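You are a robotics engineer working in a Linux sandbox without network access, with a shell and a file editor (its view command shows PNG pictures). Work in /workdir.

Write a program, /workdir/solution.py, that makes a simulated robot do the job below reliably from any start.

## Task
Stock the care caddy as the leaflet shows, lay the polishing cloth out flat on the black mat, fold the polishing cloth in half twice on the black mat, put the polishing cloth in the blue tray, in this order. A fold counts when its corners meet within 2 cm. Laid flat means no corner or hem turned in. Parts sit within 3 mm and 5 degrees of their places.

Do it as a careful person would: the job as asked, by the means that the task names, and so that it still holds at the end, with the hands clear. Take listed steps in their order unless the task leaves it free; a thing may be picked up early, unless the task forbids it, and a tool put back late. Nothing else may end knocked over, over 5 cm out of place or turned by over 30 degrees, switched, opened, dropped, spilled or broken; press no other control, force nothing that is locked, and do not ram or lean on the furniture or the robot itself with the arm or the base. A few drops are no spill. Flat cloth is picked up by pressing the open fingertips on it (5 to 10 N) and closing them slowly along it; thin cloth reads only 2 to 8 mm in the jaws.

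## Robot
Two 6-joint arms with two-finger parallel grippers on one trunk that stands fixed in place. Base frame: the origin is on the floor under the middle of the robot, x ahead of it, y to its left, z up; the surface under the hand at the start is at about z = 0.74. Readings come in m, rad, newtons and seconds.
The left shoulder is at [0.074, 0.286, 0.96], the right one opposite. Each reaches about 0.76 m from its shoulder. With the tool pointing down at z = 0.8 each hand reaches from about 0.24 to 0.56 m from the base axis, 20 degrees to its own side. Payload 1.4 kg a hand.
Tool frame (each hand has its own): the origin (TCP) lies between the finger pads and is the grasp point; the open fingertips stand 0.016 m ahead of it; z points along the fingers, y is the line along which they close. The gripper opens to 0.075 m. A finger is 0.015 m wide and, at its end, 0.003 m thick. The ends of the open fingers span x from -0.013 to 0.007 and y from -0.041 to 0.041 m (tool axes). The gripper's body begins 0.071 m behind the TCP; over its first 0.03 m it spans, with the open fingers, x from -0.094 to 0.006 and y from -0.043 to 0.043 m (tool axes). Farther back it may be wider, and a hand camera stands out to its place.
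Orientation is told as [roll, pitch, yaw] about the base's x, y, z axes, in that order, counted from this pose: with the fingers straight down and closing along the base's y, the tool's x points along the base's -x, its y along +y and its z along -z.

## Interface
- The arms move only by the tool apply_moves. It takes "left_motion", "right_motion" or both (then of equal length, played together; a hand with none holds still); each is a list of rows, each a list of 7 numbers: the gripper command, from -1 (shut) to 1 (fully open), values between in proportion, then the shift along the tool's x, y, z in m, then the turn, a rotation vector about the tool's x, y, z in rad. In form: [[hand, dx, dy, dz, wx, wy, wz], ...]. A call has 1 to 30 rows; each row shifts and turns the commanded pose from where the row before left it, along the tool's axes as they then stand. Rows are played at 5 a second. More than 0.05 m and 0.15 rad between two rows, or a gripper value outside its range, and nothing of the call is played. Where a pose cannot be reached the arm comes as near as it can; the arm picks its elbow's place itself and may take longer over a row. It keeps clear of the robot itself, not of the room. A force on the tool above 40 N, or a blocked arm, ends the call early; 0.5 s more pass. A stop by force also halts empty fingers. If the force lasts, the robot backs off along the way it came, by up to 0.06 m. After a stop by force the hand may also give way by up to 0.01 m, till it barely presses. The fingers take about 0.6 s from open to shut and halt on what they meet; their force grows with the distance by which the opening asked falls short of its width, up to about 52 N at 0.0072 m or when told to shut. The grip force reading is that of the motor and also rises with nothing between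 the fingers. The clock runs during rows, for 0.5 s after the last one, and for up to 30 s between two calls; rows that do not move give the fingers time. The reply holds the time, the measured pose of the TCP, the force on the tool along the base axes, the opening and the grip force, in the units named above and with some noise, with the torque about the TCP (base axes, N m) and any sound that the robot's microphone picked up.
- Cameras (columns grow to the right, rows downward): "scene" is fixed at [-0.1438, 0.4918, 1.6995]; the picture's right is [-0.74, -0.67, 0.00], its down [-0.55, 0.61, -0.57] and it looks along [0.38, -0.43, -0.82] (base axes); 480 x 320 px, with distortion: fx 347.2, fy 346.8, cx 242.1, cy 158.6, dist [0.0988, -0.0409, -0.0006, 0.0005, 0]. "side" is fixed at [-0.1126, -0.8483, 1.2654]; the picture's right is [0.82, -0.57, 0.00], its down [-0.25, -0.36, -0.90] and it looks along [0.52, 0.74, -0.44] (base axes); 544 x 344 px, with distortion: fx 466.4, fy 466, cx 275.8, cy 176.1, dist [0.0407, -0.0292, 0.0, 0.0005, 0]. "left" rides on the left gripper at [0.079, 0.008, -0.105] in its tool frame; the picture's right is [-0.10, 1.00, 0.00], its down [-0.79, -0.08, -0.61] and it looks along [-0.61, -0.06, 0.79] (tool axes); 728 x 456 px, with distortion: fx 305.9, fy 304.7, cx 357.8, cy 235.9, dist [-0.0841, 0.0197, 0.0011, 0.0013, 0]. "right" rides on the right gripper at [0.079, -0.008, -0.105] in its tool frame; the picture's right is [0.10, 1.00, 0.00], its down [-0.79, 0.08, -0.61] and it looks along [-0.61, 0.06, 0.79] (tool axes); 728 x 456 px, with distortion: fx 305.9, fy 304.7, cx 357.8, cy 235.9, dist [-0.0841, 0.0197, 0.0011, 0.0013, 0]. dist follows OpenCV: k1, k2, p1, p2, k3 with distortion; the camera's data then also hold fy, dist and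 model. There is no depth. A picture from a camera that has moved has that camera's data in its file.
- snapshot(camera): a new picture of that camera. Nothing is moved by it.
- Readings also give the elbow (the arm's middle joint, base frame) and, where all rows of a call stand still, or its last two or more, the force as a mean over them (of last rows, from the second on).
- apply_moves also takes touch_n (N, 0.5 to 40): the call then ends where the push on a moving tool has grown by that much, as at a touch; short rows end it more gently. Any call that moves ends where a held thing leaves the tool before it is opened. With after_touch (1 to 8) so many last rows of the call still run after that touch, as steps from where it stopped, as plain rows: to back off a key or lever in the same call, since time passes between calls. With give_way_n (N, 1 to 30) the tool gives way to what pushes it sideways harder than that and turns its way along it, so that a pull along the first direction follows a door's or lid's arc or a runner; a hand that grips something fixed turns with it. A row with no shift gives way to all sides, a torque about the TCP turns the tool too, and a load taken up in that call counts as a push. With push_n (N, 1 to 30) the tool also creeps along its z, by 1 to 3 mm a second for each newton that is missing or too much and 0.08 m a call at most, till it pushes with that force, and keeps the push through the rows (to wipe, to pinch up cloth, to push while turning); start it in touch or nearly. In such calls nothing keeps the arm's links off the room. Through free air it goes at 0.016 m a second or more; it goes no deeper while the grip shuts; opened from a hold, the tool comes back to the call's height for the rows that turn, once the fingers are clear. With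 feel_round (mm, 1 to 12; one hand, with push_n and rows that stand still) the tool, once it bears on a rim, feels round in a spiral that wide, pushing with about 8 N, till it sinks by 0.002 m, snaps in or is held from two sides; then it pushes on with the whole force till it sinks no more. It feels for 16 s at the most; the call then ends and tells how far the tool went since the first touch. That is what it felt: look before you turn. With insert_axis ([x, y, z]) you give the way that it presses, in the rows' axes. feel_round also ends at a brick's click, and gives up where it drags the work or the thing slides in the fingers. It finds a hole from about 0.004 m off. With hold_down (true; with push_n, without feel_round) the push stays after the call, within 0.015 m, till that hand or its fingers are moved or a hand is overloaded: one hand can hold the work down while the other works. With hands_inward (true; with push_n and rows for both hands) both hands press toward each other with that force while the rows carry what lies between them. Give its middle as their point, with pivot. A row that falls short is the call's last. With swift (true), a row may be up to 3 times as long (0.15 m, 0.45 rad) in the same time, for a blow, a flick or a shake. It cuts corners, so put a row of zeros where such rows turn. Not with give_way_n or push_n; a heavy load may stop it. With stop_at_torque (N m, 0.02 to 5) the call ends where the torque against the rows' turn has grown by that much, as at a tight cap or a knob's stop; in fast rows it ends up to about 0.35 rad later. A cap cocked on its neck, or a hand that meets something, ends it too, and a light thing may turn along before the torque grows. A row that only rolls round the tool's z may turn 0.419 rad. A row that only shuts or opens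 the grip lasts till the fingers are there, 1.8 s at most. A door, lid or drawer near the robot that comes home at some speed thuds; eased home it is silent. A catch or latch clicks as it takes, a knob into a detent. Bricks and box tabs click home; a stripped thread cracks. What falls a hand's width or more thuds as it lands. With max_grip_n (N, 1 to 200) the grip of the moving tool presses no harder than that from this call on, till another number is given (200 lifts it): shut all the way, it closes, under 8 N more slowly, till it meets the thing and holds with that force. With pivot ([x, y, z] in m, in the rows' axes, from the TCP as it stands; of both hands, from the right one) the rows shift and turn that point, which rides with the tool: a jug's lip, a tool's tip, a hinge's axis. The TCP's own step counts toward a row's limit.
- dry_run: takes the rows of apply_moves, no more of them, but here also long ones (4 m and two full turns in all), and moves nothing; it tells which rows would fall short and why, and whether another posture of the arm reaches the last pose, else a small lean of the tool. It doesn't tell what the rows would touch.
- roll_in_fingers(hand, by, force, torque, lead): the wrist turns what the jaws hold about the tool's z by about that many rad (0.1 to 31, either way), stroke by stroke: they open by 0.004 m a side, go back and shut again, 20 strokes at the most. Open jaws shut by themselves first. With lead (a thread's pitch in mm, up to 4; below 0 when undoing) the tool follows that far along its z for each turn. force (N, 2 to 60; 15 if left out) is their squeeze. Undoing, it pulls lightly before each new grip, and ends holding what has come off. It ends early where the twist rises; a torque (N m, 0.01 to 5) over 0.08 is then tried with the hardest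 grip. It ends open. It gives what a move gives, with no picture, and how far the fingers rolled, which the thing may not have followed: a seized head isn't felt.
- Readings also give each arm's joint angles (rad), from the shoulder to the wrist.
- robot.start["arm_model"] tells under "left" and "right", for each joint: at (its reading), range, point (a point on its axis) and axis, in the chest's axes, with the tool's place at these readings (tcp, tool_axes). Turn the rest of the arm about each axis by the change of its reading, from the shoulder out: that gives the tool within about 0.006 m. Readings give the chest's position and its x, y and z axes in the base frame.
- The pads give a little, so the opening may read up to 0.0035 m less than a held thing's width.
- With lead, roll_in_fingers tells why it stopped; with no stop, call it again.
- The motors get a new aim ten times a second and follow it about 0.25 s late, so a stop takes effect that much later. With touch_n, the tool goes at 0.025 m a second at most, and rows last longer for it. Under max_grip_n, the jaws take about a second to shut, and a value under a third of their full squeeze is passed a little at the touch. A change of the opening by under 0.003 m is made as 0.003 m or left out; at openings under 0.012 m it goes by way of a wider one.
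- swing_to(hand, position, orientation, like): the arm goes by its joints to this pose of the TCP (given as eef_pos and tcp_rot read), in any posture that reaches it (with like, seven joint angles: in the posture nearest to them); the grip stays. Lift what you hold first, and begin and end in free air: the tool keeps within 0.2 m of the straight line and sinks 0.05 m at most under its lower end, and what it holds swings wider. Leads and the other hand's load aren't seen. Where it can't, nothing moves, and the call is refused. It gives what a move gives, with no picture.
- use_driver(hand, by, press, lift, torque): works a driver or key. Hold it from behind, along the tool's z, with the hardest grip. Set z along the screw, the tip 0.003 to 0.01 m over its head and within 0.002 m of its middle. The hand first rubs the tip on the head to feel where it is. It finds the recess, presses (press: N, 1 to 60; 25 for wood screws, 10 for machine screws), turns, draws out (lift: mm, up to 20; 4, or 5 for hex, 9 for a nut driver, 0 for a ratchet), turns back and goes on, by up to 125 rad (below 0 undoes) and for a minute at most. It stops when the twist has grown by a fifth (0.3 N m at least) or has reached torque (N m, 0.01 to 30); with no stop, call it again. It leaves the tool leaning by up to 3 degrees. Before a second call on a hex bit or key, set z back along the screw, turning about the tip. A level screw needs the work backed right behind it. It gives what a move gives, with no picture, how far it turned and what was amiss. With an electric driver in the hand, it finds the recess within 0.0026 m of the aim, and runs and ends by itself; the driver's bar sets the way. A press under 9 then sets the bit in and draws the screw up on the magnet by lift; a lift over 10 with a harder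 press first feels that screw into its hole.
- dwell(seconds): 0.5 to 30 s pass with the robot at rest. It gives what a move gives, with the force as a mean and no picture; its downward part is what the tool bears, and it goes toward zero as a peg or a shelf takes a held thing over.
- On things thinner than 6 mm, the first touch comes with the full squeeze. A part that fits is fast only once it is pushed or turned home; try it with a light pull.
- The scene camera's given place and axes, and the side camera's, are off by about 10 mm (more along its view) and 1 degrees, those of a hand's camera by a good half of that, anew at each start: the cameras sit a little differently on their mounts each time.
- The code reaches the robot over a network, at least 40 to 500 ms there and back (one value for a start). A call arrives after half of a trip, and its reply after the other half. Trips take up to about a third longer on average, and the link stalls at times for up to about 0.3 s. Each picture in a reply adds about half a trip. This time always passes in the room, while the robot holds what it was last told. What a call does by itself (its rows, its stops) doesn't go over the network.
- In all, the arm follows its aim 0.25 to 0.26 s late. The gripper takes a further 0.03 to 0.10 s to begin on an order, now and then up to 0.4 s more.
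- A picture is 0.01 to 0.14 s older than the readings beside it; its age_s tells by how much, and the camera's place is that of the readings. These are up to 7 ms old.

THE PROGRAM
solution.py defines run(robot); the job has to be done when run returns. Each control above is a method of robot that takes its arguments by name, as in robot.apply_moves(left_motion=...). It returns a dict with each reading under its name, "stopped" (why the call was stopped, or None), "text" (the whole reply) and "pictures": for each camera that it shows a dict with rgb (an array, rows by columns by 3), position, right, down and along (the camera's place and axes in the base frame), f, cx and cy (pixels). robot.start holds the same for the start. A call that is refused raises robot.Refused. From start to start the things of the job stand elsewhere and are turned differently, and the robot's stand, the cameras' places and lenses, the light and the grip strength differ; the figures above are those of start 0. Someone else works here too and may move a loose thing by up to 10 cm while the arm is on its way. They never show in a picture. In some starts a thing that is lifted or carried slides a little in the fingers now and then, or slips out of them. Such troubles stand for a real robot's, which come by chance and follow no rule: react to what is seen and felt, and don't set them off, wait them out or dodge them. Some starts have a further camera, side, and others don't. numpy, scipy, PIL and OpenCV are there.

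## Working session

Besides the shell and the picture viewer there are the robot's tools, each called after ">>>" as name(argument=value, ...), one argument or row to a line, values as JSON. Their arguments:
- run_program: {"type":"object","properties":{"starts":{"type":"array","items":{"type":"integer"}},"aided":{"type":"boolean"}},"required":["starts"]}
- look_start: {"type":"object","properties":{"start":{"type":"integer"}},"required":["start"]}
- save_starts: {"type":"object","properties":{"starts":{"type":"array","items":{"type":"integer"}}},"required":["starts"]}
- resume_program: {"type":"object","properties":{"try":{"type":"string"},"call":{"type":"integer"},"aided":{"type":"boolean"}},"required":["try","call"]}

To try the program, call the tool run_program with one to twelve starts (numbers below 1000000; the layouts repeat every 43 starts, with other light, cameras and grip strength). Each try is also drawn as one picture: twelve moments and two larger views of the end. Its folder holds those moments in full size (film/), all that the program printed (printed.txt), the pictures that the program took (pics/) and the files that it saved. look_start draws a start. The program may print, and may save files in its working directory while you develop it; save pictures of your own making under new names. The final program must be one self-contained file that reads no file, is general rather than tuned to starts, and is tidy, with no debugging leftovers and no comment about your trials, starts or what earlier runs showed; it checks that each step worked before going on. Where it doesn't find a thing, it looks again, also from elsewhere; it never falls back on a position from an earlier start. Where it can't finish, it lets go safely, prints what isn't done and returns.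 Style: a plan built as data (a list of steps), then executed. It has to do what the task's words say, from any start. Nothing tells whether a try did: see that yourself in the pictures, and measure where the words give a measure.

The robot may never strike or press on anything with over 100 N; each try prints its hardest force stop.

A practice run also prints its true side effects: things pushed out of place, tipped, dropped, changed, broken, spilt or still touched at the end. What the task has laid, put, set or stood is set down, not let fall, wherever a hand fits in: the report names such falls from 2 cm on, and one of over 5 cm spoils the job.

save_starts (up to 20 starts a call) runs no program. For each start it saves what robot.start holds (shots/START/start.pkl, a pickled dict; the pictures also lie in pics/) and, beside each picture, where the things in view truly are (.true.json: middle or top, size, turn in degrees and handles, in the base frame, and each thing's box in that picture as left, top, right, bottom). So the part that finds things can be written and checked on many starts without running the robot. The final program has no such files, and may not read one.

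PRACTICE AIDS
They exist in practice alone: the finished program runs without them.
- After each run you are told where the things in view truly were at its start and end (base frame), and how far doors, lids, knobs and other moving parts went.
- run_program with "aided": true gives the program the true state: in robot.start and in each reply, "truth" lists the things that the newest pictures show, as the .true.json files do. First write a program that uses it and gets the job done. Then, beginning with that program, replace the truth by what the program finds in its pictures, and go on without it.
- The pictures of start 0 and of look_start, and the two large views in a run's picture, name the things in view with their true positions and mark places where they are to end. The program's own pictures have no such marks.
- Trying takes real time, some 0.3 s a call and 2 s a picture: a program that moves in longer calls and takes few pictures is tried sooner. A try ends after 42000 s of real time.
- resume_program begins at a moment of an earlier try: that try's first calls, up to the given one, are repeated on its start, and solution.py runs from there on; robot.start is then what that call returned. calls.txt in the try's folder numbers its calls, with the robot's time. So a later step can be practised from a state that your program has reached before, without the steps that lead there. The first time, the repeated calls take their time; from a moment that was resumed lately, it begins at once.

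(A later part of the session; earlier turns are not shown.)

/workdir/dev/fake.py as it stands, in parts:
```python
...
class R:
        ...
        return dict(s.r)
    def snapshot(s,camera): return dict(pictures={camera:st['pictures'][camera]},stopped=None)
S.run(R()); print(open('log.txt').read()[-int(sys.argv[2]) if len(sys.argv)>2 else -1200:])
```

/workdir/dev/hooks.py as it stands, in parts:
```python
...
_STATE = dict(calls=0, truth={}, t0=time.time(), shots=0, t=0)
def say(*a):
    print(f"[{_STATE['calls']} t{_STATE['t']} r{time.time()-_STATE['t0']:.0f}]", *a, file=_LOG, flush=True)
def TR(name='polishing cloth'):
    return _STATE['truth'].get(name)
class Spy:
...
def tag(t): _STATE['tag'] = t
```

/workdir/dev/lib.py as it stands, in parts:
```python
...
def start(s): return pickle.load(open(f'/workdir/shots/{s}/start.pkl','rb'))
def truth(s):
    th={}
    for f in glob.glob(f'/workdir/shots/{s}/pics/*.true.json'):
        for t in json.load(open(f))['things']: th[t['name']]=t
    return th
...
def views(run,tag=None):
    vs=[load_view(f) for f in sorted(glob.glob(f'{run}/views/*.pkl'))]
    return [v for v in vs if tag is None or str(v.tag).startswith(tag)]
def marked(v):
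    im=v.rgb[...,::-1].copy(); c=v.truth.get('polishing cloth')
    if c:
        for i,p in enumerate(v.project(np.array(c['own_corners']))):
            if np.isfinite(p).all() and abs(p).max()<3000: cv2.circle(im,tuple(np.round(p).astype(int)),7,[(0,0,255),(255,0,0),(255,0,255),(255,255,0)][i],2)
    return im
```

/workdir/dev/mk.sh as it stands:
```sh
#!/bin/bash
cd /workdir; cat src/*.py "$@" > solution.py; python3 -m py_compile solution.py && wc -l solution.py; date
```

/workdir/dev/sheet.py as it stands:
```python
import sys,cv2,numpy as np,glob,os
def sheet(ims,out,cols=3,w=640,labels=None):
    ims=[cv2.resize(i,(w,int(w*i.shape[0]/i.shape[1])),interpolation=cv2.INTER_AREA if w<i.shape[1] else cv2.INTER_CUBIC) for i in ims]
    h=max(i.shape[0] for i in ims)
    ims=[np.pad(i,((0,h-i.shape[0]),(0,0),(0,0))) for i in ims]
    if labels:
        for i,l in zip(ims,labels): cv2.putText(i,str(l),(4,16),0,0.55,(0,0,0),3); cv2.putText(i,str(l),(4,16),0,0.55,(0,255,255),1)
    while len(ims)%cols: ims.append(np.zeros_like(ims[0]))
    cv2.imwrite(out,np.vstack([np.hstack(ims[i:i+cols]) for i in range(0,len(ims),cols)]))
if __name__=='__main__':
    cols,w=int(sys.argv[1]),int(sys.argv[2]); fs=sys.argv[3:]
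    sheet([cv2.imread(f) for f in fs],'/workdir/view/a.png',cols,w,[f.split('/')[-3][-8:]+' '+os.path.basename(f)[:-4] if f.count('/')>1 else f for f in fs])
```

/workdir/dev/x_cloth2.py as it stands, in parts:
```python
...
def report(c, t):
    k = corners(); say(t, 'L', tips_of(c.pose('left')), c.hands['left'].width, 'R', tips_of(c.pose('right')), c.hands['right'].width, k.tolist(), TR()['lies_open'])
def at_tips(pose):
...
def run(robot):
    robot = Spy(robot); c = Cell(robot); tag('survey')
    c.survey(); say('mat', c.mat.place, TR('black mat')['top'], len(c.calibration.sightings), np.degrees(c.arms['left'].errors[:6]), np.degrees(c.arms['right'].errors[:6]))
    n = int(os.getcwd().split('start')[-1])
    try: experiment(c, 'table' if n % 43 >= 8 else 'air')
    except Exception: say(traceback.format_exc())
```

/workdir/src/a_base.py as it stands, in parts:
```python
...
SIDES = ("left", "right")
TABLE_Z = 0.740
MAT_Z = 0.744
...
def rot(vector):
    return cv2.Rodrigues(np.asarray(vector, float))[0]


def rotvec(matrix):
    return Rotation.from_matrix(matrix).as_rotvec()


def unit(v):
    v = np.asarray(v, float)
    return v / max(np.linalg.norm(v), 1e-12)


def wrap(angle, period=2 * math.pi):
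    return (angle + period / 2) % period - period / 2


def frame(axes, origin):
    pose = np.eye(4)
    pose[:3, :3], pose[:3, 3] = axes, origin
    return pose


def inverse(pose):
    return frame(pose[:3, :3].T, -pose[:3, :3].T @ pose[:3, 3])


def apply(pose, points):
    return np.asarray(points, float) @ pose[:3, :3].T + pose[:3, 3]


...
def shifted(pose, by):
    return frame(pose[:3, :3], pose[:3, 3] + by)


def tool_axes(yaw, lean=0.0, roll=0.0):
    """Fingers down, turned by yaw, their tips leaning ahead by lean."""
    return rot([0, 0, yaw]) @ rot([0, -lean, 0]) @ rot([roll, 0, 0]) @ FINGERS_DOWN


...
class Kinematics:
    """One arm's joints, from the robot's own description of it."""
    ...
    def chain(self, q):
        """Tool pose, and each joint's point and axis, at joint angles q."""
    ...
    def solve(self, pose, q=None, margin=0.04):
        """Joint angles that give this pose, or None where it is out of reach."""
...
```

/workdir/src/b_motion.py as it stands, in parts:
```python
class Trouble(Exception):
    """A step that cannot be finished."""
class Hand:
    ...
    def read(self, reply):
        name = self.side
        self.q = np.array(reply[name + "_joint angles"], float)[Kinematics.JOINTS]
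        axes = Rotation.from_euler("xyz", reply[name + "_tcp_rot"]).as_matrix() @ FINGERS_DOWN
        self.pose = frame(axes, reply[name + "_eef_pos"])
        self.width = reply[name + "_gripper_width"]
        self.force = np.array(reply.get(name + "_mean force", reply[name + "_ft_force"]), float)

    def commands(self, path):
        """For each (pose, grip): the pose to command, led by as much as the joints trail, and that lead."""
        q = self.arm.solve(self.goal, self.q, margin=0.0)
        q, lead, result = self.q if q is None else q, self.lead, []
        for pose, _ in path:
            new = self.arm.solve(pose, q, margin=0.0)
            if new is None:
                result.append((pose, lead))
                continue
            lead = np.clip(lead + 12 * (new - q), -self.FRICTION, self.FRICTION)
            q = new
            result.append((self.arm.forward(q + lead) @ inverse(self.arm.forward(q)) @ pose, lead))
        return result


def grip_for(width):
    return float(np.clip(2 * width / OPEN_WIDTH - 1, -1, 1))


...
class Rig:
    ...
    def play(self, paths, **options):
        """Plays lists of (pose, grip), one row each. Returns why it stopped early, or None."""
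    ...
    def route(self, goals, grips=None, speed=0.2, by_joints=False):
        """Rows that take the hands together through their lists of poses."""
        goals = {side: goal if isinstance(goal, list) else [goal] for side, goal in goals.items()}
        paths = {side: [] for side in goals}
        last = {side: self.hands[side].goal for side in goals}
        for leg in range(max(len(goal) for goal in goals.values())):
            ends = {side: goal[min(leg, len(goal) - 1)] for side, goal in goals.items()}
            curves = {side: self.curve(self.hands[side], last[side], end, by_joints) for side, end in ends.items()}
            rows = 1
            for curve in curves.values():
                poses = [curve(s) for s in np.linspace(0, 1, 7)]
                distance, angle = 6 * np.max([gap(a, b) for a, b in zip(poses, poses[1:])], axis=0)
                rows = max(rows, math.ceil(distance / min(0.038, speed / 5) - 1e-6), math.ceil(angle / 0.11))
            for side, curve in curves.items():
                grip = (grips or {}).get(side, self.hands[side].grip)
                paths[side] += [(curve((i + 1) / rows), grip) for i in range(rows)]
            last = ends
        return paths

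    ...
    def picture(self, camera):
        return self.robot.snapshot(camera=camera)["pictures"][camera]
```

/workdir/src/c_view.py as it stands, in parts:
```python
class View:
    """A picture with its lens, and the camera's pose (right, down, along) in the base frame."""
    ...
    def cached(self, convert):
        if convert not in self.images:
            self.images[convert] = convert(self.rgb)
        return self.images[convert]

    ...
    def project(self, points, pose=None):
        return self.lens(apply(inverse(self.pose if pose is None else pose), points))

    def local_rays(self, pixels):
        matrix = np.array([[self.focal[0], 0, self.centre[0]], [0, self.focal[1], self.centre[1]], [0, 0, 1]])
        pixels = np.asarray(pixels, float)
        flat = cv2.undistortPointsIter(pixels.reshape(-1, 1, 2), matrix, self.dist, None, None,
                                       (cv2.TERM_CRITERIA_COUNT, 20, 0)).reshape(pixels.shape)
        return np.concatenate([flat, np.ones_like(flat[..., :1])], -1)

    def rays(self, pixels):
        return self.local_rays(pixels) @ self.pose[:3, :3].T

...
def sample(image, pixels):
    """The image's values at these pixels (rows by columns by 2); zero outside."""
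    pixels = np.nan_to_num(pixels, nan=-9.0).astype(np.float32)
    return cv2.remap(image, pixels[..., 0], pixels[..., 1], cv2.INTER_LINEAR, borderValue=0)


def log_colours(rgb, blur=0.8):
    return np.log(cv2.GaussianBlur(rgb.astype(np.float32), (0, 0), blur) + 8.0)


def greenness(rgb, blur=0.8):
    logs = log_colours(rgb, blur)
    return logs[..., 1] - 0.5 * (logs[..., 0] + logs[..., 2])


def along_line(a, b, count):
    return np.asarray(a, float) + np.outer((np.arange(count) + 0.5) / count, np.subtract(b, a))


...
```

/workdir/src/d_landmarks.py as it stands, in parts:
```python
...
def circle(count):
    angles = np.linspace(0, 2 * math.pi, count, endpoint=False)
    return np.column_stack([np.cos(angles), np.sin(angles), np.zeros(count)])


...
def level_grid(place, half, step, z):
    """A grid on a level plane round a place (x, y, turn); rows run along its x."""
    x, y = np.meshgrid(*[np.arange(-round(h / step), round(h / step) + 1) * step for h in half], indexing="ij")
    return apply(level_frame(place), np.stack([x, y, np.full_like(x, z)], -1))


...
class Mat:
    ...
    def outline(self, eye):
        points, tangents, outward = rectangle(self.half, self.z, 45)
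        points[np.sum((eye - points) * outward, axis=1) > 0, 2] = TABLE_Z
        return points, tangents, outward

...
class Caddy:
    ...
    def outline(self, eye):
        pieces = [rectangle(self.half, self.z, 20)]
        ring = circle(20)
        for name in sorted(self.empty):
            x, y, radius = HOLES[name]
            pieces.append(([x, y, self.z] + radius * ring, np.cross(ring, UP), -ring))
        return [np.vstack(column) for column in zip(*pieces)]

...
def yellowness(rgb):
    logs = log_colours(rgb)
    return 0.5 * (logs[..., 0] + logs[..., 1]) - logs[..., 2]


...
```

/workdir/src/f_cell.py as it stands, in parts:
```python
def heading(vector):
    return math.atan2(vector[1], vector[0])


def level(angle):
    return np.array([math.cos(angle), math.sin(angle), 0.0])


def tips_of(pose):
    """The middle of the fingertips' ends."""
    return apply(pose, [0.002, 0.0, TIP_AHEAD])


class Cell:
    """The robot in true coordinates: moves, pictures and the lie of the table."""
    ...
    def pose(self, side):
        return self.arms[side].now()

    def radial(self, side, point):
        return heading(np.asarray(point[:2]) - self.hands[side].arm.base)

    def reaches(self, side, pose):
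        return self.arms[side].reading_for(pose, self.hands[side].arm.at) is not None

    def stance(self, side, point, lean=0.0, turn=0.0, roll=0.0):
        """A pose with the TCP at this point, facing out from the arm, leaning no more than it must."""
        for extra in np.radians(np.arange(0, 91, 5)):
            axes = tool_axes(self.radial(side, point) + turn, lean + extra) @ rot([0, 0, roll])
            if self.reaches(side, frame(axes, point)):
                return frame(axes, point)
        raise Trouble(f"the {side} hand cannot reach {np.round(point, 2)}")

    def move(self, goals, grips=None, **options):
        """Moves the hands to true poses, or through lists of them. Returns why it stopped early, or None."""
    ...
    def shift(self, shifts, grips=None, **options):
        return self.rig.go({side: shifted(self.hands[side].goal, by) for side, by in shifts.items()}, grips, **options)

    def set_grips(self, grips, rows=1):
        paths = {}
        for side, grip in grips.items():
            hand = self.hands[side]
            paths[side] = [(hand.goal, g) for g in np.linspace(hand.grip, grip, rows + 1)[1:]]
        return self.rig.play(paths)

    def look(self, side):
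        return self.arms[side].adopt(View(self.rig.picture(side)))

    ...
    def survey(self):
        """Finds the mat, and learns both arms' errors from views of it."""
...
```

```bash
cd /workdir && cat > /tmp/a.py <<'E'
from lib import *
for s in (0,1,2,3,4,5,8,9,10):
    for v in [v for v in views(f'runs/008_start{s}') if v.tag in('kite','flat')][-2:]:
        t=v.truth['polishing cloth']; c=t['centre']
        g=level_grid(v.mat,(0.17,0.17),0.002,MAT_Z); px=v.project(g); ok=sample((~v.hidden).astype(np.float32),px)>.99
        Y=sample(yellowness(v.rgb),px)[ok]; rgb=sample(v.rgb,px)[ok]
        cl=Y>0.45
        if cl.sum()<50: continue
        print(s,v.side,'mat Y',np.percentile(Y[~cl],[2,50,95]).round(2),np.median(rgb[~cl],0),'cloth',np.percentile(Y[cl],[5,50,98]).round(2),np.median(rgb[cl],0), 'R-G',np.percentile(np.log((rgb[cl][:,0]+8.)/(rgb[cl][:,1]+8.)),[2,50,98]).round(2))
st=start(0); K=Kinematics(st,'left'); T,P,A=K.chain(K.at); print(apply(inverse(T),P)); print(K.range)
E
./py /tmp/a.py
```

```text
0 right mat Y [-0.04 -0.02 -0.01] [124. 124. 127.] cloth [0.55 0.92 1.26] [163. 128.  50.] R-G [0.16 0.23 0.31]
1 left mat Y [-0.15 -0.13  0.34] [115. 127. 139.] cloth [0.46 0.64 0.88] [249. 239. 123.] R-G [-0.01  0.04  0.12]
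1 right mat Y [-0.06 -0.04  0.06] [142. 143. 149.] cloth [0.49 0.87 1.14] [248. 205.  84.] R-G [0.   0.18 0.29]
2 left mat Y [-0.04 -0.01  0.09] [130. 128. 131.] cloth [0.49 0.79 1.09] [242. 202.  85.] R-G [0.04 0.16 0.32]
2 right mat Y [-0.06 -0.03  0.26] [140. 140. 144.] cloth [0.48 0.82 1.12] [229. 190.  83.] R-G [0.01 0.18 0.28]
3 left mat Y [-0.1  -0.08  0.2 ] [101. 102. 110.] cloth [0.48 0.72 0.98] [228. 197.  96.] R-G [0.07 0.14 0.2 ]
3 right mat Y [-0.11 -0.08  0.21] [156. 160. 172.] cloth [0.5  0.77 1.01] [254. 251. 110.] R-G [-0.    0.01  0.22]
4 left mat Y [-0.05 -0.03  0.04] [105. 103. 106.] cloth [0.49 0.67 0.98] [247. 219. 113.] R-G [0.04 0.12 0.22]
4 right mat Y [-0.03 -0.    0.22] [124. 123. 123.] cloth [0.5  0.85 1.16] [250. 212.  91.] R-G [0.03 0.16 0.32]
5 left mat Y [-0.13 -0.11 -0.08] [109. 115. 126.] cloth [0.47 0.68 0.98] [241. 215. 108.] R-G [0.   0.1  0.19]
5 right mat Y [-0.11 -0.09 -0.07] [132. 137. 148.] cloth [0.5  0.79 1.2 ] [226. 193.  84.] R-G [0.01 0.15 0.29]
8 left mat Y [-0.11 -0.09 -0.07] [114. 119. 129.] cloth [0.47 0.63 0.92] [249. 230. 121.] R-G [0.01 0.08 0.2 ]
8 right mat Y [-0.1  -0.08  0.22] [136. 141. 150.] cloth [0.47 0.74 1.19] [224. 191.  92.] R-G [0.02 0.15 0.29]
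9 left mat Y [0.01 0.03 0.04] [111. 107. 106.] cloth [0.53 0.78 1.12] [254. 228. 107.] R-G [0.01 0.1  0.24]
9 right mat Y [0.02 0.04 0.05] [109. 103. 102.] cloth [0.54 0.91 1.34] [207. 161.  61.] R-G [0.1  0.24 0.39]
10 left mat Y [-0.08 -0.05  0.15] [102. 105. 109.] cloth [0.51 0.79 1.  ] [249. 216.  98.] R-G [0.03 0.14 0.2 ]
10 right mat Y [-0.09 -0.06  0.11] [112. 115. 121.] cloth [0.5  0.79 1.06] [235. 201.  91.] R-G [0.05 0.15 0.28]
[[ 0.2109  0.246   0.0408]
 [ 0.1962  0.232   0.    ]
 [ 0.1363  0.176  -0.251 ]
 [-0.0443  0.0003 -0.2403]
 [-0.0723 -0.0276 -0.1663]
 [-0.044  -0.     -0.131 ]]
[[-2.5831  3.0194]
 [-1.5359  2.0595]
 [ 0.0349  3.0543]
 [-1.5359  1.5359]
 [ 0.0349  3.1067]
 [-2.0595  2.0595]]
```

View /workdir/start0/pics/000_side.png

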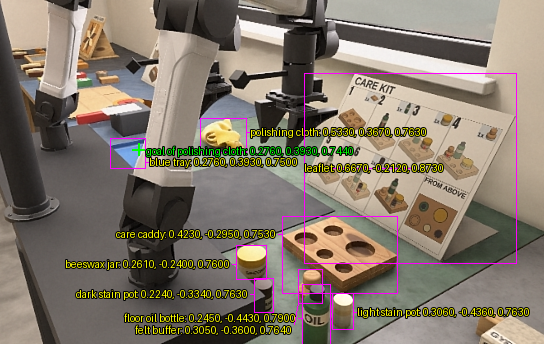

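```bash
cd /workdir && cat > src/g_cloth_sight.py <<'E'


class Tip:
    """A pointed place on the cloth's outline."""

    def __init__(self, point, inward, angle, blunt, arms):
        self.point, self.inward, self.angle, self.blunt, self.arms = point, inward, angle, blunt, arms


class Footprint:
    """The cloth as seen from above, put together from pictures."""

    STEP = 0.001

    def __init__(self, views, centre, half, z, near=None):
        self.grid = level_grid([*centre[:2], 0], (half, half), self.STEP, z)
        self.z = z
        lowest = np.full(self.grid.shape[:2], np.inf, np.float32)
        for view in views:
            pixels = view.project(self.grid)
            seen = sample((~view.hidden).astype(np.float32), pixels) > 0.99
            lowest = np.where(seen, np.minimum(lowest, sample(view.cached(clothiness), pixels)), lowest)
        self.known = np.isfinite(lowest)
        self.values = np.where(self.known, lowest, 0).astype(np.float32)
        mask = cv2.morphologyEx((self.values > 1).astype(np.uint8), cv2.MORPH_OPEN, np.ones((2, 2), np.uint8))
        count, labels, stats, middles = cv2.connectedComponentsWithStats(mask)
        self.area, self.outline = 0.0, np.zeros((0, 3))
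        if count > 1:
            self.mask = ndimage.binary_fill_holes(labels == 1 + np.argmax(stats[1:, cv2.CC_STAT_AREA]))
            self.area = self.mask.sum() * self.STEP ** 2
            self.middle = self.grid[self.mask].mean(axis=0)
            self.trace()

    def trace(self):
        """The outline, anticlockwise at even steps, and which of its points are truly the cloth's edge."""
        contour = max(cv2.findContours(self.mask.astype(np.uint8), cv2.RETR_EXTERNAL, cv2.CHAIN_APPROX_NONE)[0], key=len)[:, 0]
        free = ndimage.binary_erosion(self.known, iterations=3)[contour[:, 1], contour[:, 0]]
        points = ndimage.gaussian_filter1d(self.grid[contour[:, 1], contour[:, 0]], 1.0, axis=0, mode="wrap")
        if np.cross(points - self.middle, np.roll(points, -1, axis=0) - self.middle)[:, 2].sum() < 0:
            points, free = points[::-1], free[::-1]
        run = np.r_[0, np.cumsum(np.linalg.norm(np.diff(points, axis=0, append=points[:1]), axis=1))]
        at = np.arange(0, run[-1], self.STEP)
        self.outline = np.column_stack([np.interp(at, run, np.r_[column, column[0]]) for column in points.T])
        self.free = np.interp(at, run, np.r_[free, free[0]]) > 0.99

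    def straight_run(self, index, way, tolerance=0.004):
        """How far the outline runs straight on from a point."""
        count = len(self.outline)
        best = 0.0
        for length in range(20, min(320, count // 2), 5):
            piece = self.outline[(index + way * np.arange(3, length)) % count, :2]
            off = (piece - piece[0]) @ (unit(piece[-1] - piece[0])[::-1] * [1, -1])
            if np.ptp(off) > tolerance + 0.02 * length * self.STEP:
                break
            best = length * self.STEP
        return best

    def tips(self, span=22, widest=2.3):
        count = len(self.outline)
        if count < 6 * span:
            return []
        back, ahead = (np.roll(self.outline, k, axis=0) - self.outline for k in (span, -span))
        angles = np.arctan2(np.cross(ahead, back)[:, 2], np.sum(ahead * back, axis=1)) % (2 * math.pi)
        sharpest = angles == ndimage.minimum_filter1d(angles, 2 * span + 1, mode="wrap")
        clear = ndimage.minimum_filter1d(self.free, span + 1, mode="wrap")
        found = []
        for i in np.flatnonzero(sharpest & clear & (angles < widest)):
            inward = unit(unit(back[i]) + unit(ahead[i]))
            around = (i + np.arange(-8, 9)) % count
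            i = around[np.argmin(self.outline[around] @ inward)]
            short = [unit(self.outline[(i + k) % count] - self.outline[i]) for k in (-6, 6)]
            blunt = math.acos(np.clip(short[0] @ short[1], -1, 1))
            found.append(Tip(self.outline[i], inward, angles[i], blunt, [self.straight_run(i, way) for way in (-1, 1)]))
        return found


def clothiness(rgb):
    """Over 1 where the picture shows the yellow cloth."""
    yellow = yellowness(rgb)
    logs = log_colours(rgb)
    tint = np.median(yellow[(np.abs(yellow) < 0.25) & (np.abs(greenness(rgb)) < 0.1)])
    return ((yellow - tint) / 0.33 * (logs[..., 0] > logs[..., 1] - 0.1)).astype(np.float32)
E
cat > src/f_room.py <<'E'


# The hand as balls (tool x, y, z, radius): fingers, body, wrist, and the camera on its stalk.
HAND_BALLS = np.array([[0.0, 0.0, 0.0, 0.016], [-0.02, 0.0, -0.035, 0.032], [-0.044, 0.0, -0.085, 0.06],
                       [-0.044, 0.0, -0.14, 0.045], [-0.044, 0.0, -0.19, 0.048], [-0.044, 0.0, -0.24, 0.048],
                       [0.03, 0.0, -0.135, 0.025], [0.085, 0.0, -0.112, 0.034]])


def arm_balls(arm, q):
    """Middles and radii of balls that cover a hand and its forearm."""
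    tool, points, _ = arm.chain(q)
    middles = np.vstack([apply(tool, HAND_BALLS[:, :3]), along_line(points[2], points[3], 5)])
    return middles, np.r_[HAND_BALLS[:, 3], np.full(5, 0.05)]


def clearance(first, second):
    return np.min(np.linalg.norm(first[0][:, None] - second[0], axis=2) - first[1][:, None] - second[1])
E
cat > dev/x_cloth3.py <<'E'

def corners(): return np.array(TR()['own_corners'])
def report(c, t):
    k = corners(); say(t, 'L', tips_of(c.pose('left')), c.hands['left'].width, 'R', tips_of(c.pose('right')), c.hands['right'].width, k.tolist(), TR()['lies_open'])
def at_tips(pose): return shifted(pose, pose[:3,3]-tips_of(pose))
def other(side): return SIDES[1-SIDES.index(side)]
def balls(c, side, pose):
    arm = c.hands[side].arm; q = arm.solve(pose, arm.at)
    return None if q is None else arm_balls(arm, q)
def off_platform(pose):
    cam = apply(pose, HAND_BALLS[-1, :3]); return cam[0] > 0.16 or cam[2] > 0.875
def pinch_poses(c, side, p, wish):
    out = []
    r = c.radial(side, p)
    for off in np.radians([0, 15, -15, 30, -30, 45, -45, 65, -65, 90]):
        for flip in (0, math.pi):
            yaw = wish + off + flip
            if abs(wrap(yaw - r)) > 1.9: continue
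            for lean in np.radians(np.arange(0, 41, 8)):
                X = at_tips(frame(tool_axes(yaw, lean), p))
                if off_platform(X) and c.reaches(side, shifted(X, [0,0,0.07])) and c.reaches(side, shifted(X, [0,0,-0.01])):
                    out.append((abs(off) + 0.6*lean + 0.1*abs(wrap(yaw-r)), X, balls(c, side, X))); break
    return sorted(out, key=lambda o: o[0])
def park(c, side):
    h = c.hands[side]; return c.stance(side, [0.29, c.mat.place[1]+h.sign*0.24, 0.99], 0.1)
def overview(c):
    m = c.mat.place; goals = {}
    for s, h in c.hands.items():
        p = [min(m[0], 0.40), m[1]+h.sign*0.16, 0.99]
        want = heading(m[:2] + [0.02, 0] - p[:2])
        goals[s] = c.stance(s, p, 0, 0, np.clip(wrap(c.radial(s, p) - want), -1.7, 1.7))
    c.move(goals, {s: -1 for s in SIDES}, rest=1)
    return Footprint([c.look(s) for s in SIDES], m, 0.27, MAT_Z + 0.003)
def spot(tip, mode, depth=0.02): return tip.point*[1,1,0] + depth*tip.inward + [0,0,MAT_Z]
def wish(tip, mode): return heading(tip.inward) + (math.pi/2 if mode == 'along' else 0)
def plan_pair(c, a, b, mode, cache):
    best = None
    for l, r in ((a, b), (b, a)):
        if l.point[1] < r.point[1] - 0.03: continue
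        opts = []
        for s, t in (('left', l), ('right', r)):
            if (s, id(t)) not in cache: cache[s, id(t)] = pinch_poses(c, s, spot(t, mode), wish(t, mode))
            opts.append(cache[s, id(t)])
        for ca, A, ba in opts[0]:
            for cb, B, bb in opts[1]:
                if (best is None or ca+cb < best[0]) and clearance(ba, bb) > 0.012: best = (ca+cb, dict(left=A, right=B), dict(left=l, right=r))
    return best
def pinch(c, poses, tips, mode, width=0.04):
    c.move({s: [shifted(X, [0,0,0.07])] for s, X in poses.items()}, {s: grip_for(width) for s in poses}, rest=1)
    tag('pre')
    for s in list(poses):
        f = Footprint([c.look(s)], tips[s].point, 0.09, tips[s].point[2])
        near = [t for t in f.tips() if np.linalg.norm(t.point-tips[s].point) < 0.025]
        if near:
            d = (min(near, key=lambda t: np.linalg.norm(t.point-tips[s].point)).point - tips[s].point)*[1,1,0]; say('refine', s, d); poses[s] = shifted(poses[s], d)
    c.move({s: [shifted(X, [0,0,0.03]), shifted(X, [0,0,0.004])] for s, X in poses.items()}, speed=0.12)
    g = grip_for(width)
    c.rig.play({s: [(c.hands[s].goal, x) for x in [g]*4 + list(np.linspace(g, -1, 7)[1:]) + [-1]] for s in poses}, push_n=6)
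    report(c, 'pinched')
    c.shift({s: [0,0,0.06] for s in poses}, speed=0.15); report(c, 'lifted')
def hold(c, side, p, yaw, lean=0):
    r = c.radial(side, p)
    for l in np.radians(np.arange(lean, 81, 5)):
        X = at_tips(frame(rot(-l*level(r+math.pi/2)) @ tool_axes(yaw), p))
        if c.reaches(side, X): return X
    raise Trouble('hold %s %s' % (side, p))
def spread_and_lay(c, mode):
    m = c.mat.place
    d = np.linalg.norm(tips_of(c.pose('left')) - tips_of(c.pose('right')))
    yaws = {s: -h.sign*(0.7 if mode == 'across' else 1.2) for s, h in c.hands.items()}
    def both(x, z, d, lean=0): return {s: hold(c, s, [x, m[1]+h.sign*d/2, z], yaws[s], lean) for s, h in c.hands.items()}
    x0 = min(m[0]+0.10, 0.50)
    d = max(0.9*d, 0.16)
    c.move(both(m[0], 0.92, d, 15)); c.move(both(x0, 1.04, d, 35), rest=1); report(c, 'up')
    for i in range(12):
        before = np.linalg.norm(tips_of(c.pose('left')) - tips_of(c.pose('right')))
        stop = c.shift({s: [0, h.sign*0.0125, 0] for s, h in c.hands.items()}, speed=0.07)
        now = np.linalg.norm(tips_of(c.pose('left')) - tips_of(c.pose('right')))
        say('  spread %.3f +%.3f' % (now, now-before), c.hands['left'].force, c.hands['right'].force, c.hands['left'].width, c.hands['right'].width)
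        if stop or now - before < 0.013 or min(h.width for h in c.hands.values()) < 0.0005: break
    d = now - 0.004; report(c, 'taut'); tag('taut'); c.look('left'); c.rig.picture('scene')
    x1 = max(m[0]-0.125, 0.235)
    steps = [both(x0+0.03, 1.01, d, 35), both(x0, 0.94, d, 25), both(x0-0.05, 0.89, d, 15), both((x0-0.05+x1)/2, 0.82, d, 5), both(x1+0.02, 0.77, d), both(x1, 0.752, d)]
    c.move({s: [g[s] for g in steps] for s in SIDES}, speed=0.15); report(c, 'laid')
    c.set_grips({s: grip_for(0.03) for s in SIDES}); c.shift({s: [0,h.sign*0.01,0.08] for s, h in c.hands.items()})
def kite(c, side):
    m = c.mat.place; sg = c.hands[side].sign
    a = np.r_[m[:2], 0]; d = unit([-0.55, -sg*0.83, 0])
    pts = [a - 0.17*d + [0,0,1.10], a - 0.13*d + [0,0,1.02], a - 0.02*d + [0,0,0.97], a + 0.08*d + [0,0,0.86], a + 0.16*d + [0,0,0.76]]
    c.move({side: [c.stance(side, p) for p in pts]}, speed=0.18)
    c.set_grips({side: grip_for(0.04)}); c.shift({side: [0,0,0.08]})
def experiment(c, mode):
    m = c.mat.place
    k = corners(); mid = np.array(TR()['centre'])
    c.move({'left': c.stance('left', [mid[0]-0.10, mid[1], 0.93]), 'right': park(c, 'right')}, {s: -1 for s in SIDES}); tag('heap')
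    f = Footprint([c.look('left')], mid, 0.2, TABLE_Z + 0.01)
    t = min(f.tips(), key=lambda t: np.linalg.norm(t.point-k[1]))
    pinch(c, dict(left=pinch_poses(c, 'left', spot(t, mode), wish(t, mode))[0][1]), dict(left=t), mode)
    p = tips_of(c.pose('left')); c.move({'left': c.stance('left', [p[0]-0.06, p[1], 0.98])}); kite(c, 'left')
    for it in range(6):
        tag('over'); f = overview(c); report(c, 'OVER %d area %.4f' % (it, f.area))
        if it == 5: break
        k = corners(); tips = f.tips()
        for t in tips:
            dist = np.linalg.norm((k - t.point)[:, :2], axis=1); t.id = int(np.argmin(dist)) if dist.min() < 0.02 else None
            say('   tip', t.point[:2], 'ang %.0f blunt %.0f' % (np.degrees(t.angle), np.degrees(t.blunt)), t.arms, t.id, dist.min().round(3))
        pairs = []
        for i, a in enumerate(tips):
            for b in tips[:i]:
                dist = np.linalg.norm(a.point-b.point); n = (a.id is not None) + (b.id is not None)
                if dist < 0.08: continue
                good = sum(1 - min(1, abs(t.angle-1.57)/0.7) for t in (a, b))*0.2
                pairs.append((n + (n == 2 and (a.id-b.id) % 2) + dist + good, a, b))
        cache = {}; plan = None
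        for score, a, b in sorted(pairs, key=lambda p: -p[0]):
            plan = plan_pair(c, a, b, mode, cache); say('  pair', a.id, b.id, round(score, 2), plan and round(plan[0], 2))
            if plan: break
        if not plan: raise Trouble('no pair')
        pinch(c, plan[1], plan[2], mode); spread_and_lay(c, mode)
def probe(c):
    h = c.hands['left']
    for lean, yaw in ((0, 0), (0, -45), (0, -90), (20, 0)):
        X = frame(tool_axes(math.radians(yaw), math.radians(lean)), [0.32, 0.1, 0.765]); rows = []; last = h.aim
        for x in np.arange(0.32, 0.15, -0.01):
            X = X.copy(); X[0, 3] = x; st = inverse(last) @ X; last = X; rows.append([1.0, *map(float, st[:3,3]), *map(float, rotvec(st[:3,:3]))])
        say('probe', lean, yaw, c.rig.robot.dry_run(left_motion=rows)['text'][:700])
def run(robot):
    robot = Spy(robot); c = Cell(robot); tag('survey')
    c.survey(); say('mat', c.mat.place, TR('black mat')['top'])
    n = int(os.getcwd().split('start')[-1])
    try:
        if n == 0: probe(c)
    except Exception: say(traceback.format_exc())
    try: experiment(c, 'along' if n % 2 else 'across')
    except Exception: say(traceback.format_exc())
E
mv src/f_room.py src/e_room.py; cat > /tmp/a.py <<'E'
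from lib import *
import time
def drawfp(f,k=None):
    im=np.dstack([np.clip(f.values*70,0,255)]*3).astype(np.uint8); im[~f.known]=(60,0,0)
    P=lambda p:(int(round((p[1]-f.grid[0,0,1])/f.STEP)),int(round((p[0]-f.grid[0,0,0])/f.STEP)))
    for t in f.tips(): cv2.line(im,P(t.point),P(t.point+0.02*t.inward),(0,0,255),2)
    if k is not None:
        for p in k: cv2.circle(im,P(p),5,(0,255,0),1)
    return im[::-1,::-1].copy()
ims=[]
for s in (1,3,4,8,9,10):
    vs=[v for v in views(f'runs/008_start{s}') if v.tag in('kite','flat')]
    for a,b in list(zip(vs[::2],vs[1::2]))[-2:]:
        t=time.time(); f=Footprint([a,b],a.mat,0.27,MAT_Z+0.003); f.tips(); t=time.time()-t
        ims.append(drawfp(f,a.truth['polishing cloth']['own_corners']))
print(t); sheet(ims,'view/a.png',5,360)
E
./py /tmp/a.py; dev/mk.sh dev/hooks.py dev/x_cloth3.py; timeout 200 ./py dev/fake.py 1 1500
```

```text
0.07727742195129395
1068 solution.py
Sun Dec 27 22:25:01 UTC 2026
[12 t10.0 r1] mat [ 0.456 -0.022 -0.012] [0.453, -0.02, 0.744]
[14 t12.8 r1] Traceback (most recent call last):
  File "/workdir/solution.py", line 1067, in run
    try: experiment(c, 'along' if n % 2 else 'across')
         ~~~~~~~~~~^^^^^^^^^^^^^^^^^^^^^^^^^^^^^^^^^^^
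  File "/workdir/solution.py", line 1030, in experiment
    t = min(f.tips(), key=lambda t: np.linalg.norm(t.point-k[1]))
ValueError: min() iterable argument is empty
```

View /workdir/view/a.png

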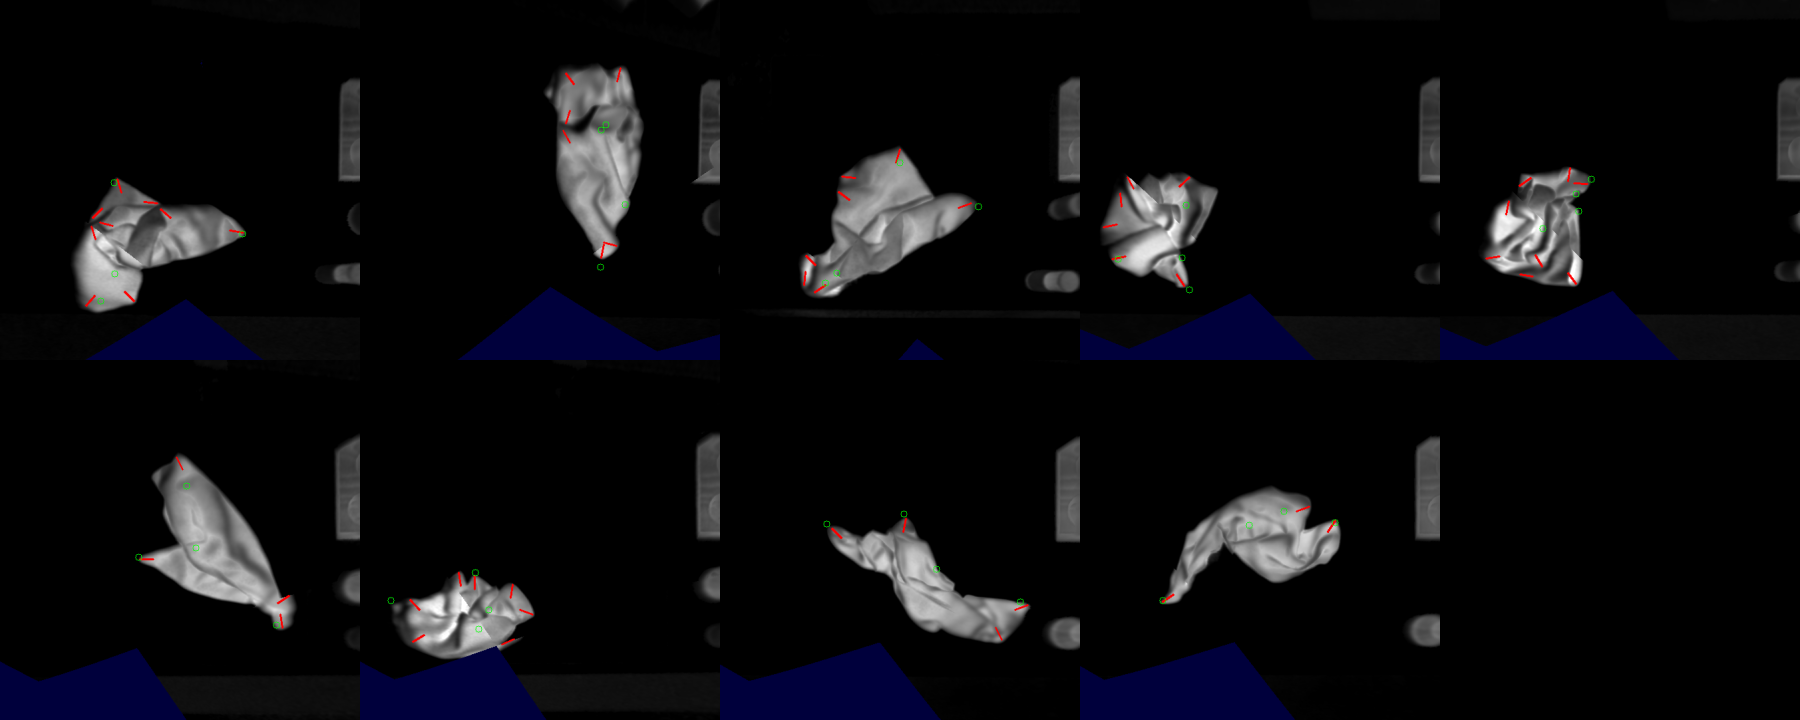

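```bash
cd /workdir && python3 - <<'E'
import re
p='src/g_cloth_sight.py'; s=open(p).read()
s=s.replace("""    return ((yellow - tint) / 0.33 * (logs[..., 0] > logs[..., 1] - 0.1)).astype(np.float32)
""","""    glare = np.clip((np.exp(logs[..., :2].min(axis=2)) - 215) / 30, 0, 1)
    needed = 0.30 - 0.24 * glare
    return (np.minimum((yellow - tint) / needed, 3) * (logs[..., 0] > logs[..., 1] - 0.1)).astype(np.float32)
""")
open(p,'w').write(s)
p='dev/fake.py'; s=open(p).read()
s=s.replace("    def snapshot(s,camera): return dict(pictures={camera:st['pictures'][camera]},stopped=None)\n","""    def snapshot(s,camera):
        pic=dict(st['pictures'].get(camera,st['pictures']['scene']))
        if camera in S.SIDES:
            v=S.View(pic); v.pose=s.p[camera]@S.inverse(s.K[camera].tool)@v.told
            pic.update(position=v.pose[:3,3],right=v.pose[:3,0],down=v.pose[:3,1],along=v.pose[:3,2])
            if not hasattr(s,'rays'): s.rays=v.local_rays(np.stack(np.meshgrid(np.arange(v.width),np.arange(v.height)),-1))
            r=s.rays@v.pose[:3,:3].T; P=v.pose[:3,3]+r*((0.744-v.pose[2,3])/np.minimum(r[...,2:],-1e-6))
            im=np.zeros((v.height,v.width,3),np.uint8); im[:]=(110,150,120); m=np.array(th['black mat']['top'])
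            im[(abs(P-m)[...,:2]<S.MAT_HALF).all(-1)]=(110,110,115)
            if S._STATE.get('tag')!='survey':
                im[(abs(P-m)[...,:2]<0.125).all(-1)]=(240,200,90); im[(abs(P-th['polishing cloth']['centre'])[...,:2]<0.06).all(-1)]=(240,200,90)
            pic['rgb']=im
        return dict(pictures={camera:pic},stopped=None)
    def dry_run(s,**kw): return dict(text='')
""")
open(p,'w').write(s)
E
./py /tmp/a.py; dev/mk.sh dev/hooks.py dev/x_cloth3.py; for s in 1 0; do timeout 250 ./py dev/fake.py $s 100000 | grep -v spread | cut -c1-150 | tail -22; done
```

```text
0.11012101173400879
1070 solution.py
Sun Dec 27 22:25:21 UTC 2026
  File "/workdir/solution.py", line 1033, in experiment
    pinch(c, dict(left=pinch_poses(c, 'left', spot(t, mode), wish(t, mode))[0][1]), dict(left=t), mode)
    ~~~~~^^^^^^^^^^^^^^^^^^^^^^^^^^^^^^^^^^^^^^^^^^^^^^^^^^^^^^^^^^^^^^^^^^^^^^^^^^^^^^^^^^^^^^^^^^^^^^
  File "/workdir/solution.py", line 995, in pinch
    c.shift({s: [0,0,0.06] for s in poses}, speed=0.15); report(c, 'lifted')
    ~~~~~~~^^^^^^^^^^^^^^^^^^^^^^^^^^^^^^^^^^^^^^^^^^^^
  File "/workdir/solution.py", line 770, in shift
    return self.rig.go({side: shifted(self.hands[side].goal, by) for side, by in shifts.items()}, grips, **options)
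           ~~~~~~~~~~~^^^^^^^^^^^^^^^^^^^^^^^^^^^^^^^^^^^^^^^^^^^^^^^^^^^^^^^^^^^^^^^^^^^^^^^^^^^^^^^^^^^^^^^^^^^^^
  File "/workdir/solution.py", line 249, in go
    stopped = self.play({side: path + path[-1:] * rest for side, path in paths.items()}, **options)
  File "/workdir/solution.py", line 191, in play
    reply = self.take(self.robot.apply_moves(**motions, **options))
                      ~~~~~~~~~~~~~~~~~~~~~~^^^^^^^^^^^^^^^^^^^^^^
  File "/workdir/solution.py", line 916, in call
    r = f(**kw); _STATE['calls'] += 1; _STATE['t'] = r.get('t', _STATE['t'])
  File "/workdir/dev/fake.py", line 16, in apply_moves
    assert np.linalg.norm(row[1:4])<=0.05 and np.linalg.norm(row[4:])<=0.15 and abs(row[0])<=1,row
           ^^^^^^^^^^^^^^^^^^^^^^^^^^^^^^^^^^^^^^^^^^^^^^^^^^^^^^^^^^^^^^^^^^^^^^^^^^^^^^^^^^^
AssertionError: [-1.0, -0.03569843332072464, -0.002222109162936567, -0.03543528100800353, 0.007455268393399763, -0.026452478785391816, -0.005864820627


[116 t137.4 r5] refine left [-0.007  0.007  0.   ]
[117 t137.4 r5] refine right [ 0.002 -0.001  0.   ]
[119 t141.6 r5] pinched L [0.233 0.151 0.744] 0.003 R [ 0.458 -0.079  0.741] 0.003 [[0.502, 0.348, 0.741], [0.568, 0.28, 0.741], [0.49, 0.31, 0.763], 
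[120 t142.6 r5] lifted L [0.241 0.144 0.812] 0.003 R [ 0.464 -0.077  0.817] 0.003 [[0.502, 0.348, 0.741], [0.568, 0.28, 0.741], [0.49, 0.31, 0.763], [
[122 t147.6 r5] up L [0.453 0.175 1.043] 0.003 R [ 0.454 -0.108  1.045] 0.003 [[0.502, 0.348, 0.741], [0.568, 0.28, 0.741], [0.49, 0.31, 0.763], [0.56
[134 t157.2 r5] taut L [0.452 0.326 1.04 ] 0.003 R [ 0.45  -0.256  1.04 ] 0.003 [[0.502, 0.348, 0.741], [0.568, 0.28, 0.741], [0.49, 0.31, 0.763], [0.
[137 t161.2 r6] laid L [0.23  0.32  0.749] 0.003 R [ 0.233 -0.254  0.75 ] 0.003 [[0.502, 0.348, 0.741], [0.568, 0.28, 0.741], [0.49, 0.31, 0.763], [0.
[142 t165.4 r6] OVER 4 area 0.0620 L [0.349 0.193 0.973] 0.003 R [ 0.351 -0.125  0.973] 0.003 [[0.502, 0.348, 0.741], [0.568, 0.28, 0.741], [0.49, 0.3
[142 t165.4 r6]    tip [ 0.231 -0.087] ang 113 blunt 115 [0.25, 0.255] None 0.474
[142 t165.4 r6]    tip [ 0.473 -0.088] ang 107 blunt 103 [0.255, 0.25] None 0.38
[142 t165.4 r6]    tip [0.467 0.162] ang 115 blunt 66 [0.0, 0.245] None 0.15
[142 t165.4 r6]    tip [0.231 0.155] ang 91 blunt 101 [0.045, 0.25] None 0.302
[142 t165.4 r6]   pair None None 0.65 0.13
[144 t170.2 r6] refine left [-0.006  0.008  0.   ]
[145 t170.2 r6] refine right [ 0.003 -0.001  0.   ]
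[147 t174.4 r6] pinched L [0.234 0.152 0.744] 0.003 R [ 0.458 -0.08   0.741] 0.003 [[0.502, 0.348, 0.741], [0.568, 0.28, 0.741], [0.49, 0.31, 0.763], 
[148 t175.4 r6] lifted L [0.242 0.145 0.812] 0.003 R [ 0.465 -0.077  0.817] 0.003 [[0.502, 0.348, 0.741], [0.568, 0.28, 0.741], [0.49, 0.31, 0.763], [
[150 t180.4 r6] up L [0.453 0.176 1.043] 0.003 R [ 0.454 -0.108  1.045] 0.003 [[0.502, 0.348, 0.741], [0.568, 0.28, 0.741], [0.49, 0.31, 0.763], [0.56
[162 t190.0 r6] taut L [0.452 0.326 1.04 ] 0.003 R [ 0.45  -0.257  1.04 ] 0.003 [[0.502, 0.348, 0.741], [0.568, 0.28, 0.741], [0.49, 0.31, 0.763], [0.
[165 t194.0 r6] laid L [0.23  0.321 0.749] 0.003 R [ 0.233 -0.255  0.75 ] 0.003 [[0.502, 0.348, 0.741], [0.568, 0.28, 0.741], [0.49, 0.31, 0.763], [0.
[170 t198.2 r7] OVER 5 area 0.0620 L [0.349 0.193 0.973] 0.003 R [ 0.351 -0.125  0.973] 0.003 [[0.502, 0.348, 0.741], [0.568, 0.28, 0.741], [0.49, 0.3
numpy/_core/fromnumeric.py:3860: RuntimeWarning: Mean of empty slice.
  return _methods._mean(a, axis=axis, dtype=dtype,
numpy/_core/_methods.py:144: RuntimeWarning: invalid value encountered in divide
  ret = ret.dtype.type(ret / rcount)
```

```bash
cd /workdir && python3 - <<'E'
p='src/g_cloth_sight.py'; s=open(p).read()
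s=s.replace("""            inward = unit(unit(back[i]) + unit(ahead[i]))
""","""            inward, angle = unit(unit(back[i]) + unit(ahead[i])), angles[i]
""").replace("inward, angles[i], blunt","inward, angle, blunt")
s=s.replace("""    tint = np.median(yellow[(np.abs(yellow) < 0.25) & (np.abs(greenness(rgb)) < 0.1)])
""","""    tint = np.median(np.append(yellow[(np.abs(yellow) < 0.25) & (np.abs(greenness(rgb)) < 0.1)], 0.0))
""")
open(p,'w').write(s)
p='src/b_motion.py'; s=open(p).read()
s=s.replace("lead = np.clip(lead + 12 * (new - q), -self.FRICTION, self.FRICTION)","lead = np.clip(lead + np.clip(12 * (new - q), -self.FRICTION, self.FRICTION), -self.FRICTION, self.FRICTION)").replace("min(0.038, speed / 5)","min(0.035, speed / 5)")
open(p,'w').write(s)
E
dev/mk.sh dev/hooks.py dev/x_cloth3.py; for s in 1 2 9; do timeout 250 ./py dev/fake.py $s 100000 | grep -v spread | cut -c1-150 | tail -8; done
```

```text
1070 solution.py
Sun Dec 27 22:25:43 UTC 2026
[141 t167.2 r7] refine right [-0.001 -0.     0.   ]
[143 t171.4 r7] pinched L [0.338 0.093 0.742] 0.003 R [ 0.558 -0.136  0.739] 0.003 [[0.618, 0.295, 0.741], [0.689, 0.221, 0.741], [0.615, 0.256, 0.757
[144 t172.4 r7] lifted L [0.345 0.089 0.815] 0.003 R [ 0.563 -0.135  0.817] 0.003 [[0.618, 0.295, 0.741], [0.689, 0.221, 0.741], [0.615, 0.256, 0.757]
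[146 t178.2 r7] up L [0.503 0.119 1.053] 0.003 R [ 0.504 -0.166  1.055] 0.003 [[0.618, 0.295, 0.741], [0.689, 0.221, 0.741], [0.615, 0.256, 0.757], [0
[158 t187.8 r8] taut L [0.499 0.267 1.039] 0.003 R [ 0.499 -0.314  1.043] 0.003 [[0.618, 0.295, 0.741], [0.689, 0.221, 0.741], [0.615, 0.256, 0.757], 
[161 t191.6 r8] laid L [0.33  0.263 0.75 ] 0.003 R [ 0.33  -0.309  0.75 ] 0.003 [[0.618, 0.295, 0.741], [0.689, 0.221, 0.741], [0.615, 0.256, 0.757], 
[166 t195.6 r8] OVER 5 area 0.0624 L [0.402 0.136 0.972] 0.003 R [ 0.4   -0.182  0.972] 0.003 [[0.618, 0.295, 0.741], [0.689, 0.221, 0.741], [0.615, 0

[141 t173.2 r6] refine right [-0.005  0.     0.   ]
[143 t177.4 r6] pinched L [0.457 0.249 0.741] 0.003 R [0.243 0.015 0.742] 0.003 [[0.507, 0.484, 0.741], [0.568, 0.4, 0.741], [0.494, 0.47, 0.759], [0.
[144 t178.4 r6] lifted L [0.464 0.249 0.816] 0.003 R [0.248 0.022 0.815] 0.003 [[0.507, 0.484, 0.741], [0.568, 0.4, 0.741], [0.494, 0.47, 0.759], [0.6
[146 t183.6 r6] up L [0.462 0.273 1.046] 0.003 R [ 0.46  -0.012  1.042] 0.003 [[0.507, 0.484, 0.741], [0.568, 0.4, 0.741], [0.494, 0.47, 0.759], [0.60
[158 t193.2 r7] taut L [0.458 0.42  1.04 ] 0.003 R [ 0.456 -0.163  1.04 ] 0.003 [[0.507, 0.484, 0.741], [0.568, 0.4, 0.741], [0.494, 0.47, 0.759], [0.
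[161 t197.0 r7] laid L [0.229 0.416 0.749] 0.003 R [ 0.232 -0.16   0.748] 0.003 [[0.507, 0.484, 0.741], [0.568, 0.4, 0.741], [0.494, 0.47, 0.759], [0.
[166 t201.2 r7] OVER 5 area 0.0617 L [0.358 0.289 0.973] 0.003 R [ 0.359 -0.028  0.971] 0.003 [[0.507, 0.484, 0.741], [0.568, 0.4, 0.741], [0.494, 0.4

[141 t156.4 r6] refine right [ 0.003 -0.005  0.   ]
[143 t160.6 r6] pinched L [ 0.297 -0.007  0.742] 0.003 R [ 0.508 -0.233  0.741] 0.003 [[0.517, 0.223, 0.741], [0.555, 0.114, 0.741], [0.501, 0.158, 0.
[144 t161.6 r6] lifted L [ 0.3   -0.012  0.817] 0.003 R [ 0.514 -0.232  0.817] 0.003 [[0.517, 0.223, 0.741], [0.555, 0.114, 0.741], [0.501, 0.158, 0.7
[146 t166.2 r6] up L [0.501 0.019 1.044] 0.003 R [ 0.504 -0.259  1.047] 0.003 [[0.517, 0.223, 0.741], [0.555, 0.114, 0.741], [0.501, 0.158, 0.741], [0
[158 t175.8 r6] taut L [0.5   0.165 1.04 ] 0.003 R [ 0.5   -0.406  1.04 ] 0.003 [[0.517, 0.223, 0.741], [0.555, 0.114, 0.741], [0.501, 0.158, 0.741], 
[161 t179.6 r6] laid L [0.273 0.164 0.747] 0.003 R [ 0.272 -0.401  0.749] 0.003 [[0.517, 0.223, 0.741], [0.555, 0.114, 0.741], [0.501, 0.158, 0.741], 
[166 t183.8 r7] OVER 5 area 0.0617 L [0.403 0.039 0.972] 0.003 R [ 0.399 -0.279  0.973] 0.003 [[0.517, 0.223, 0.741], [0.555, 0.114, 0.741], [0.501, 0
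```

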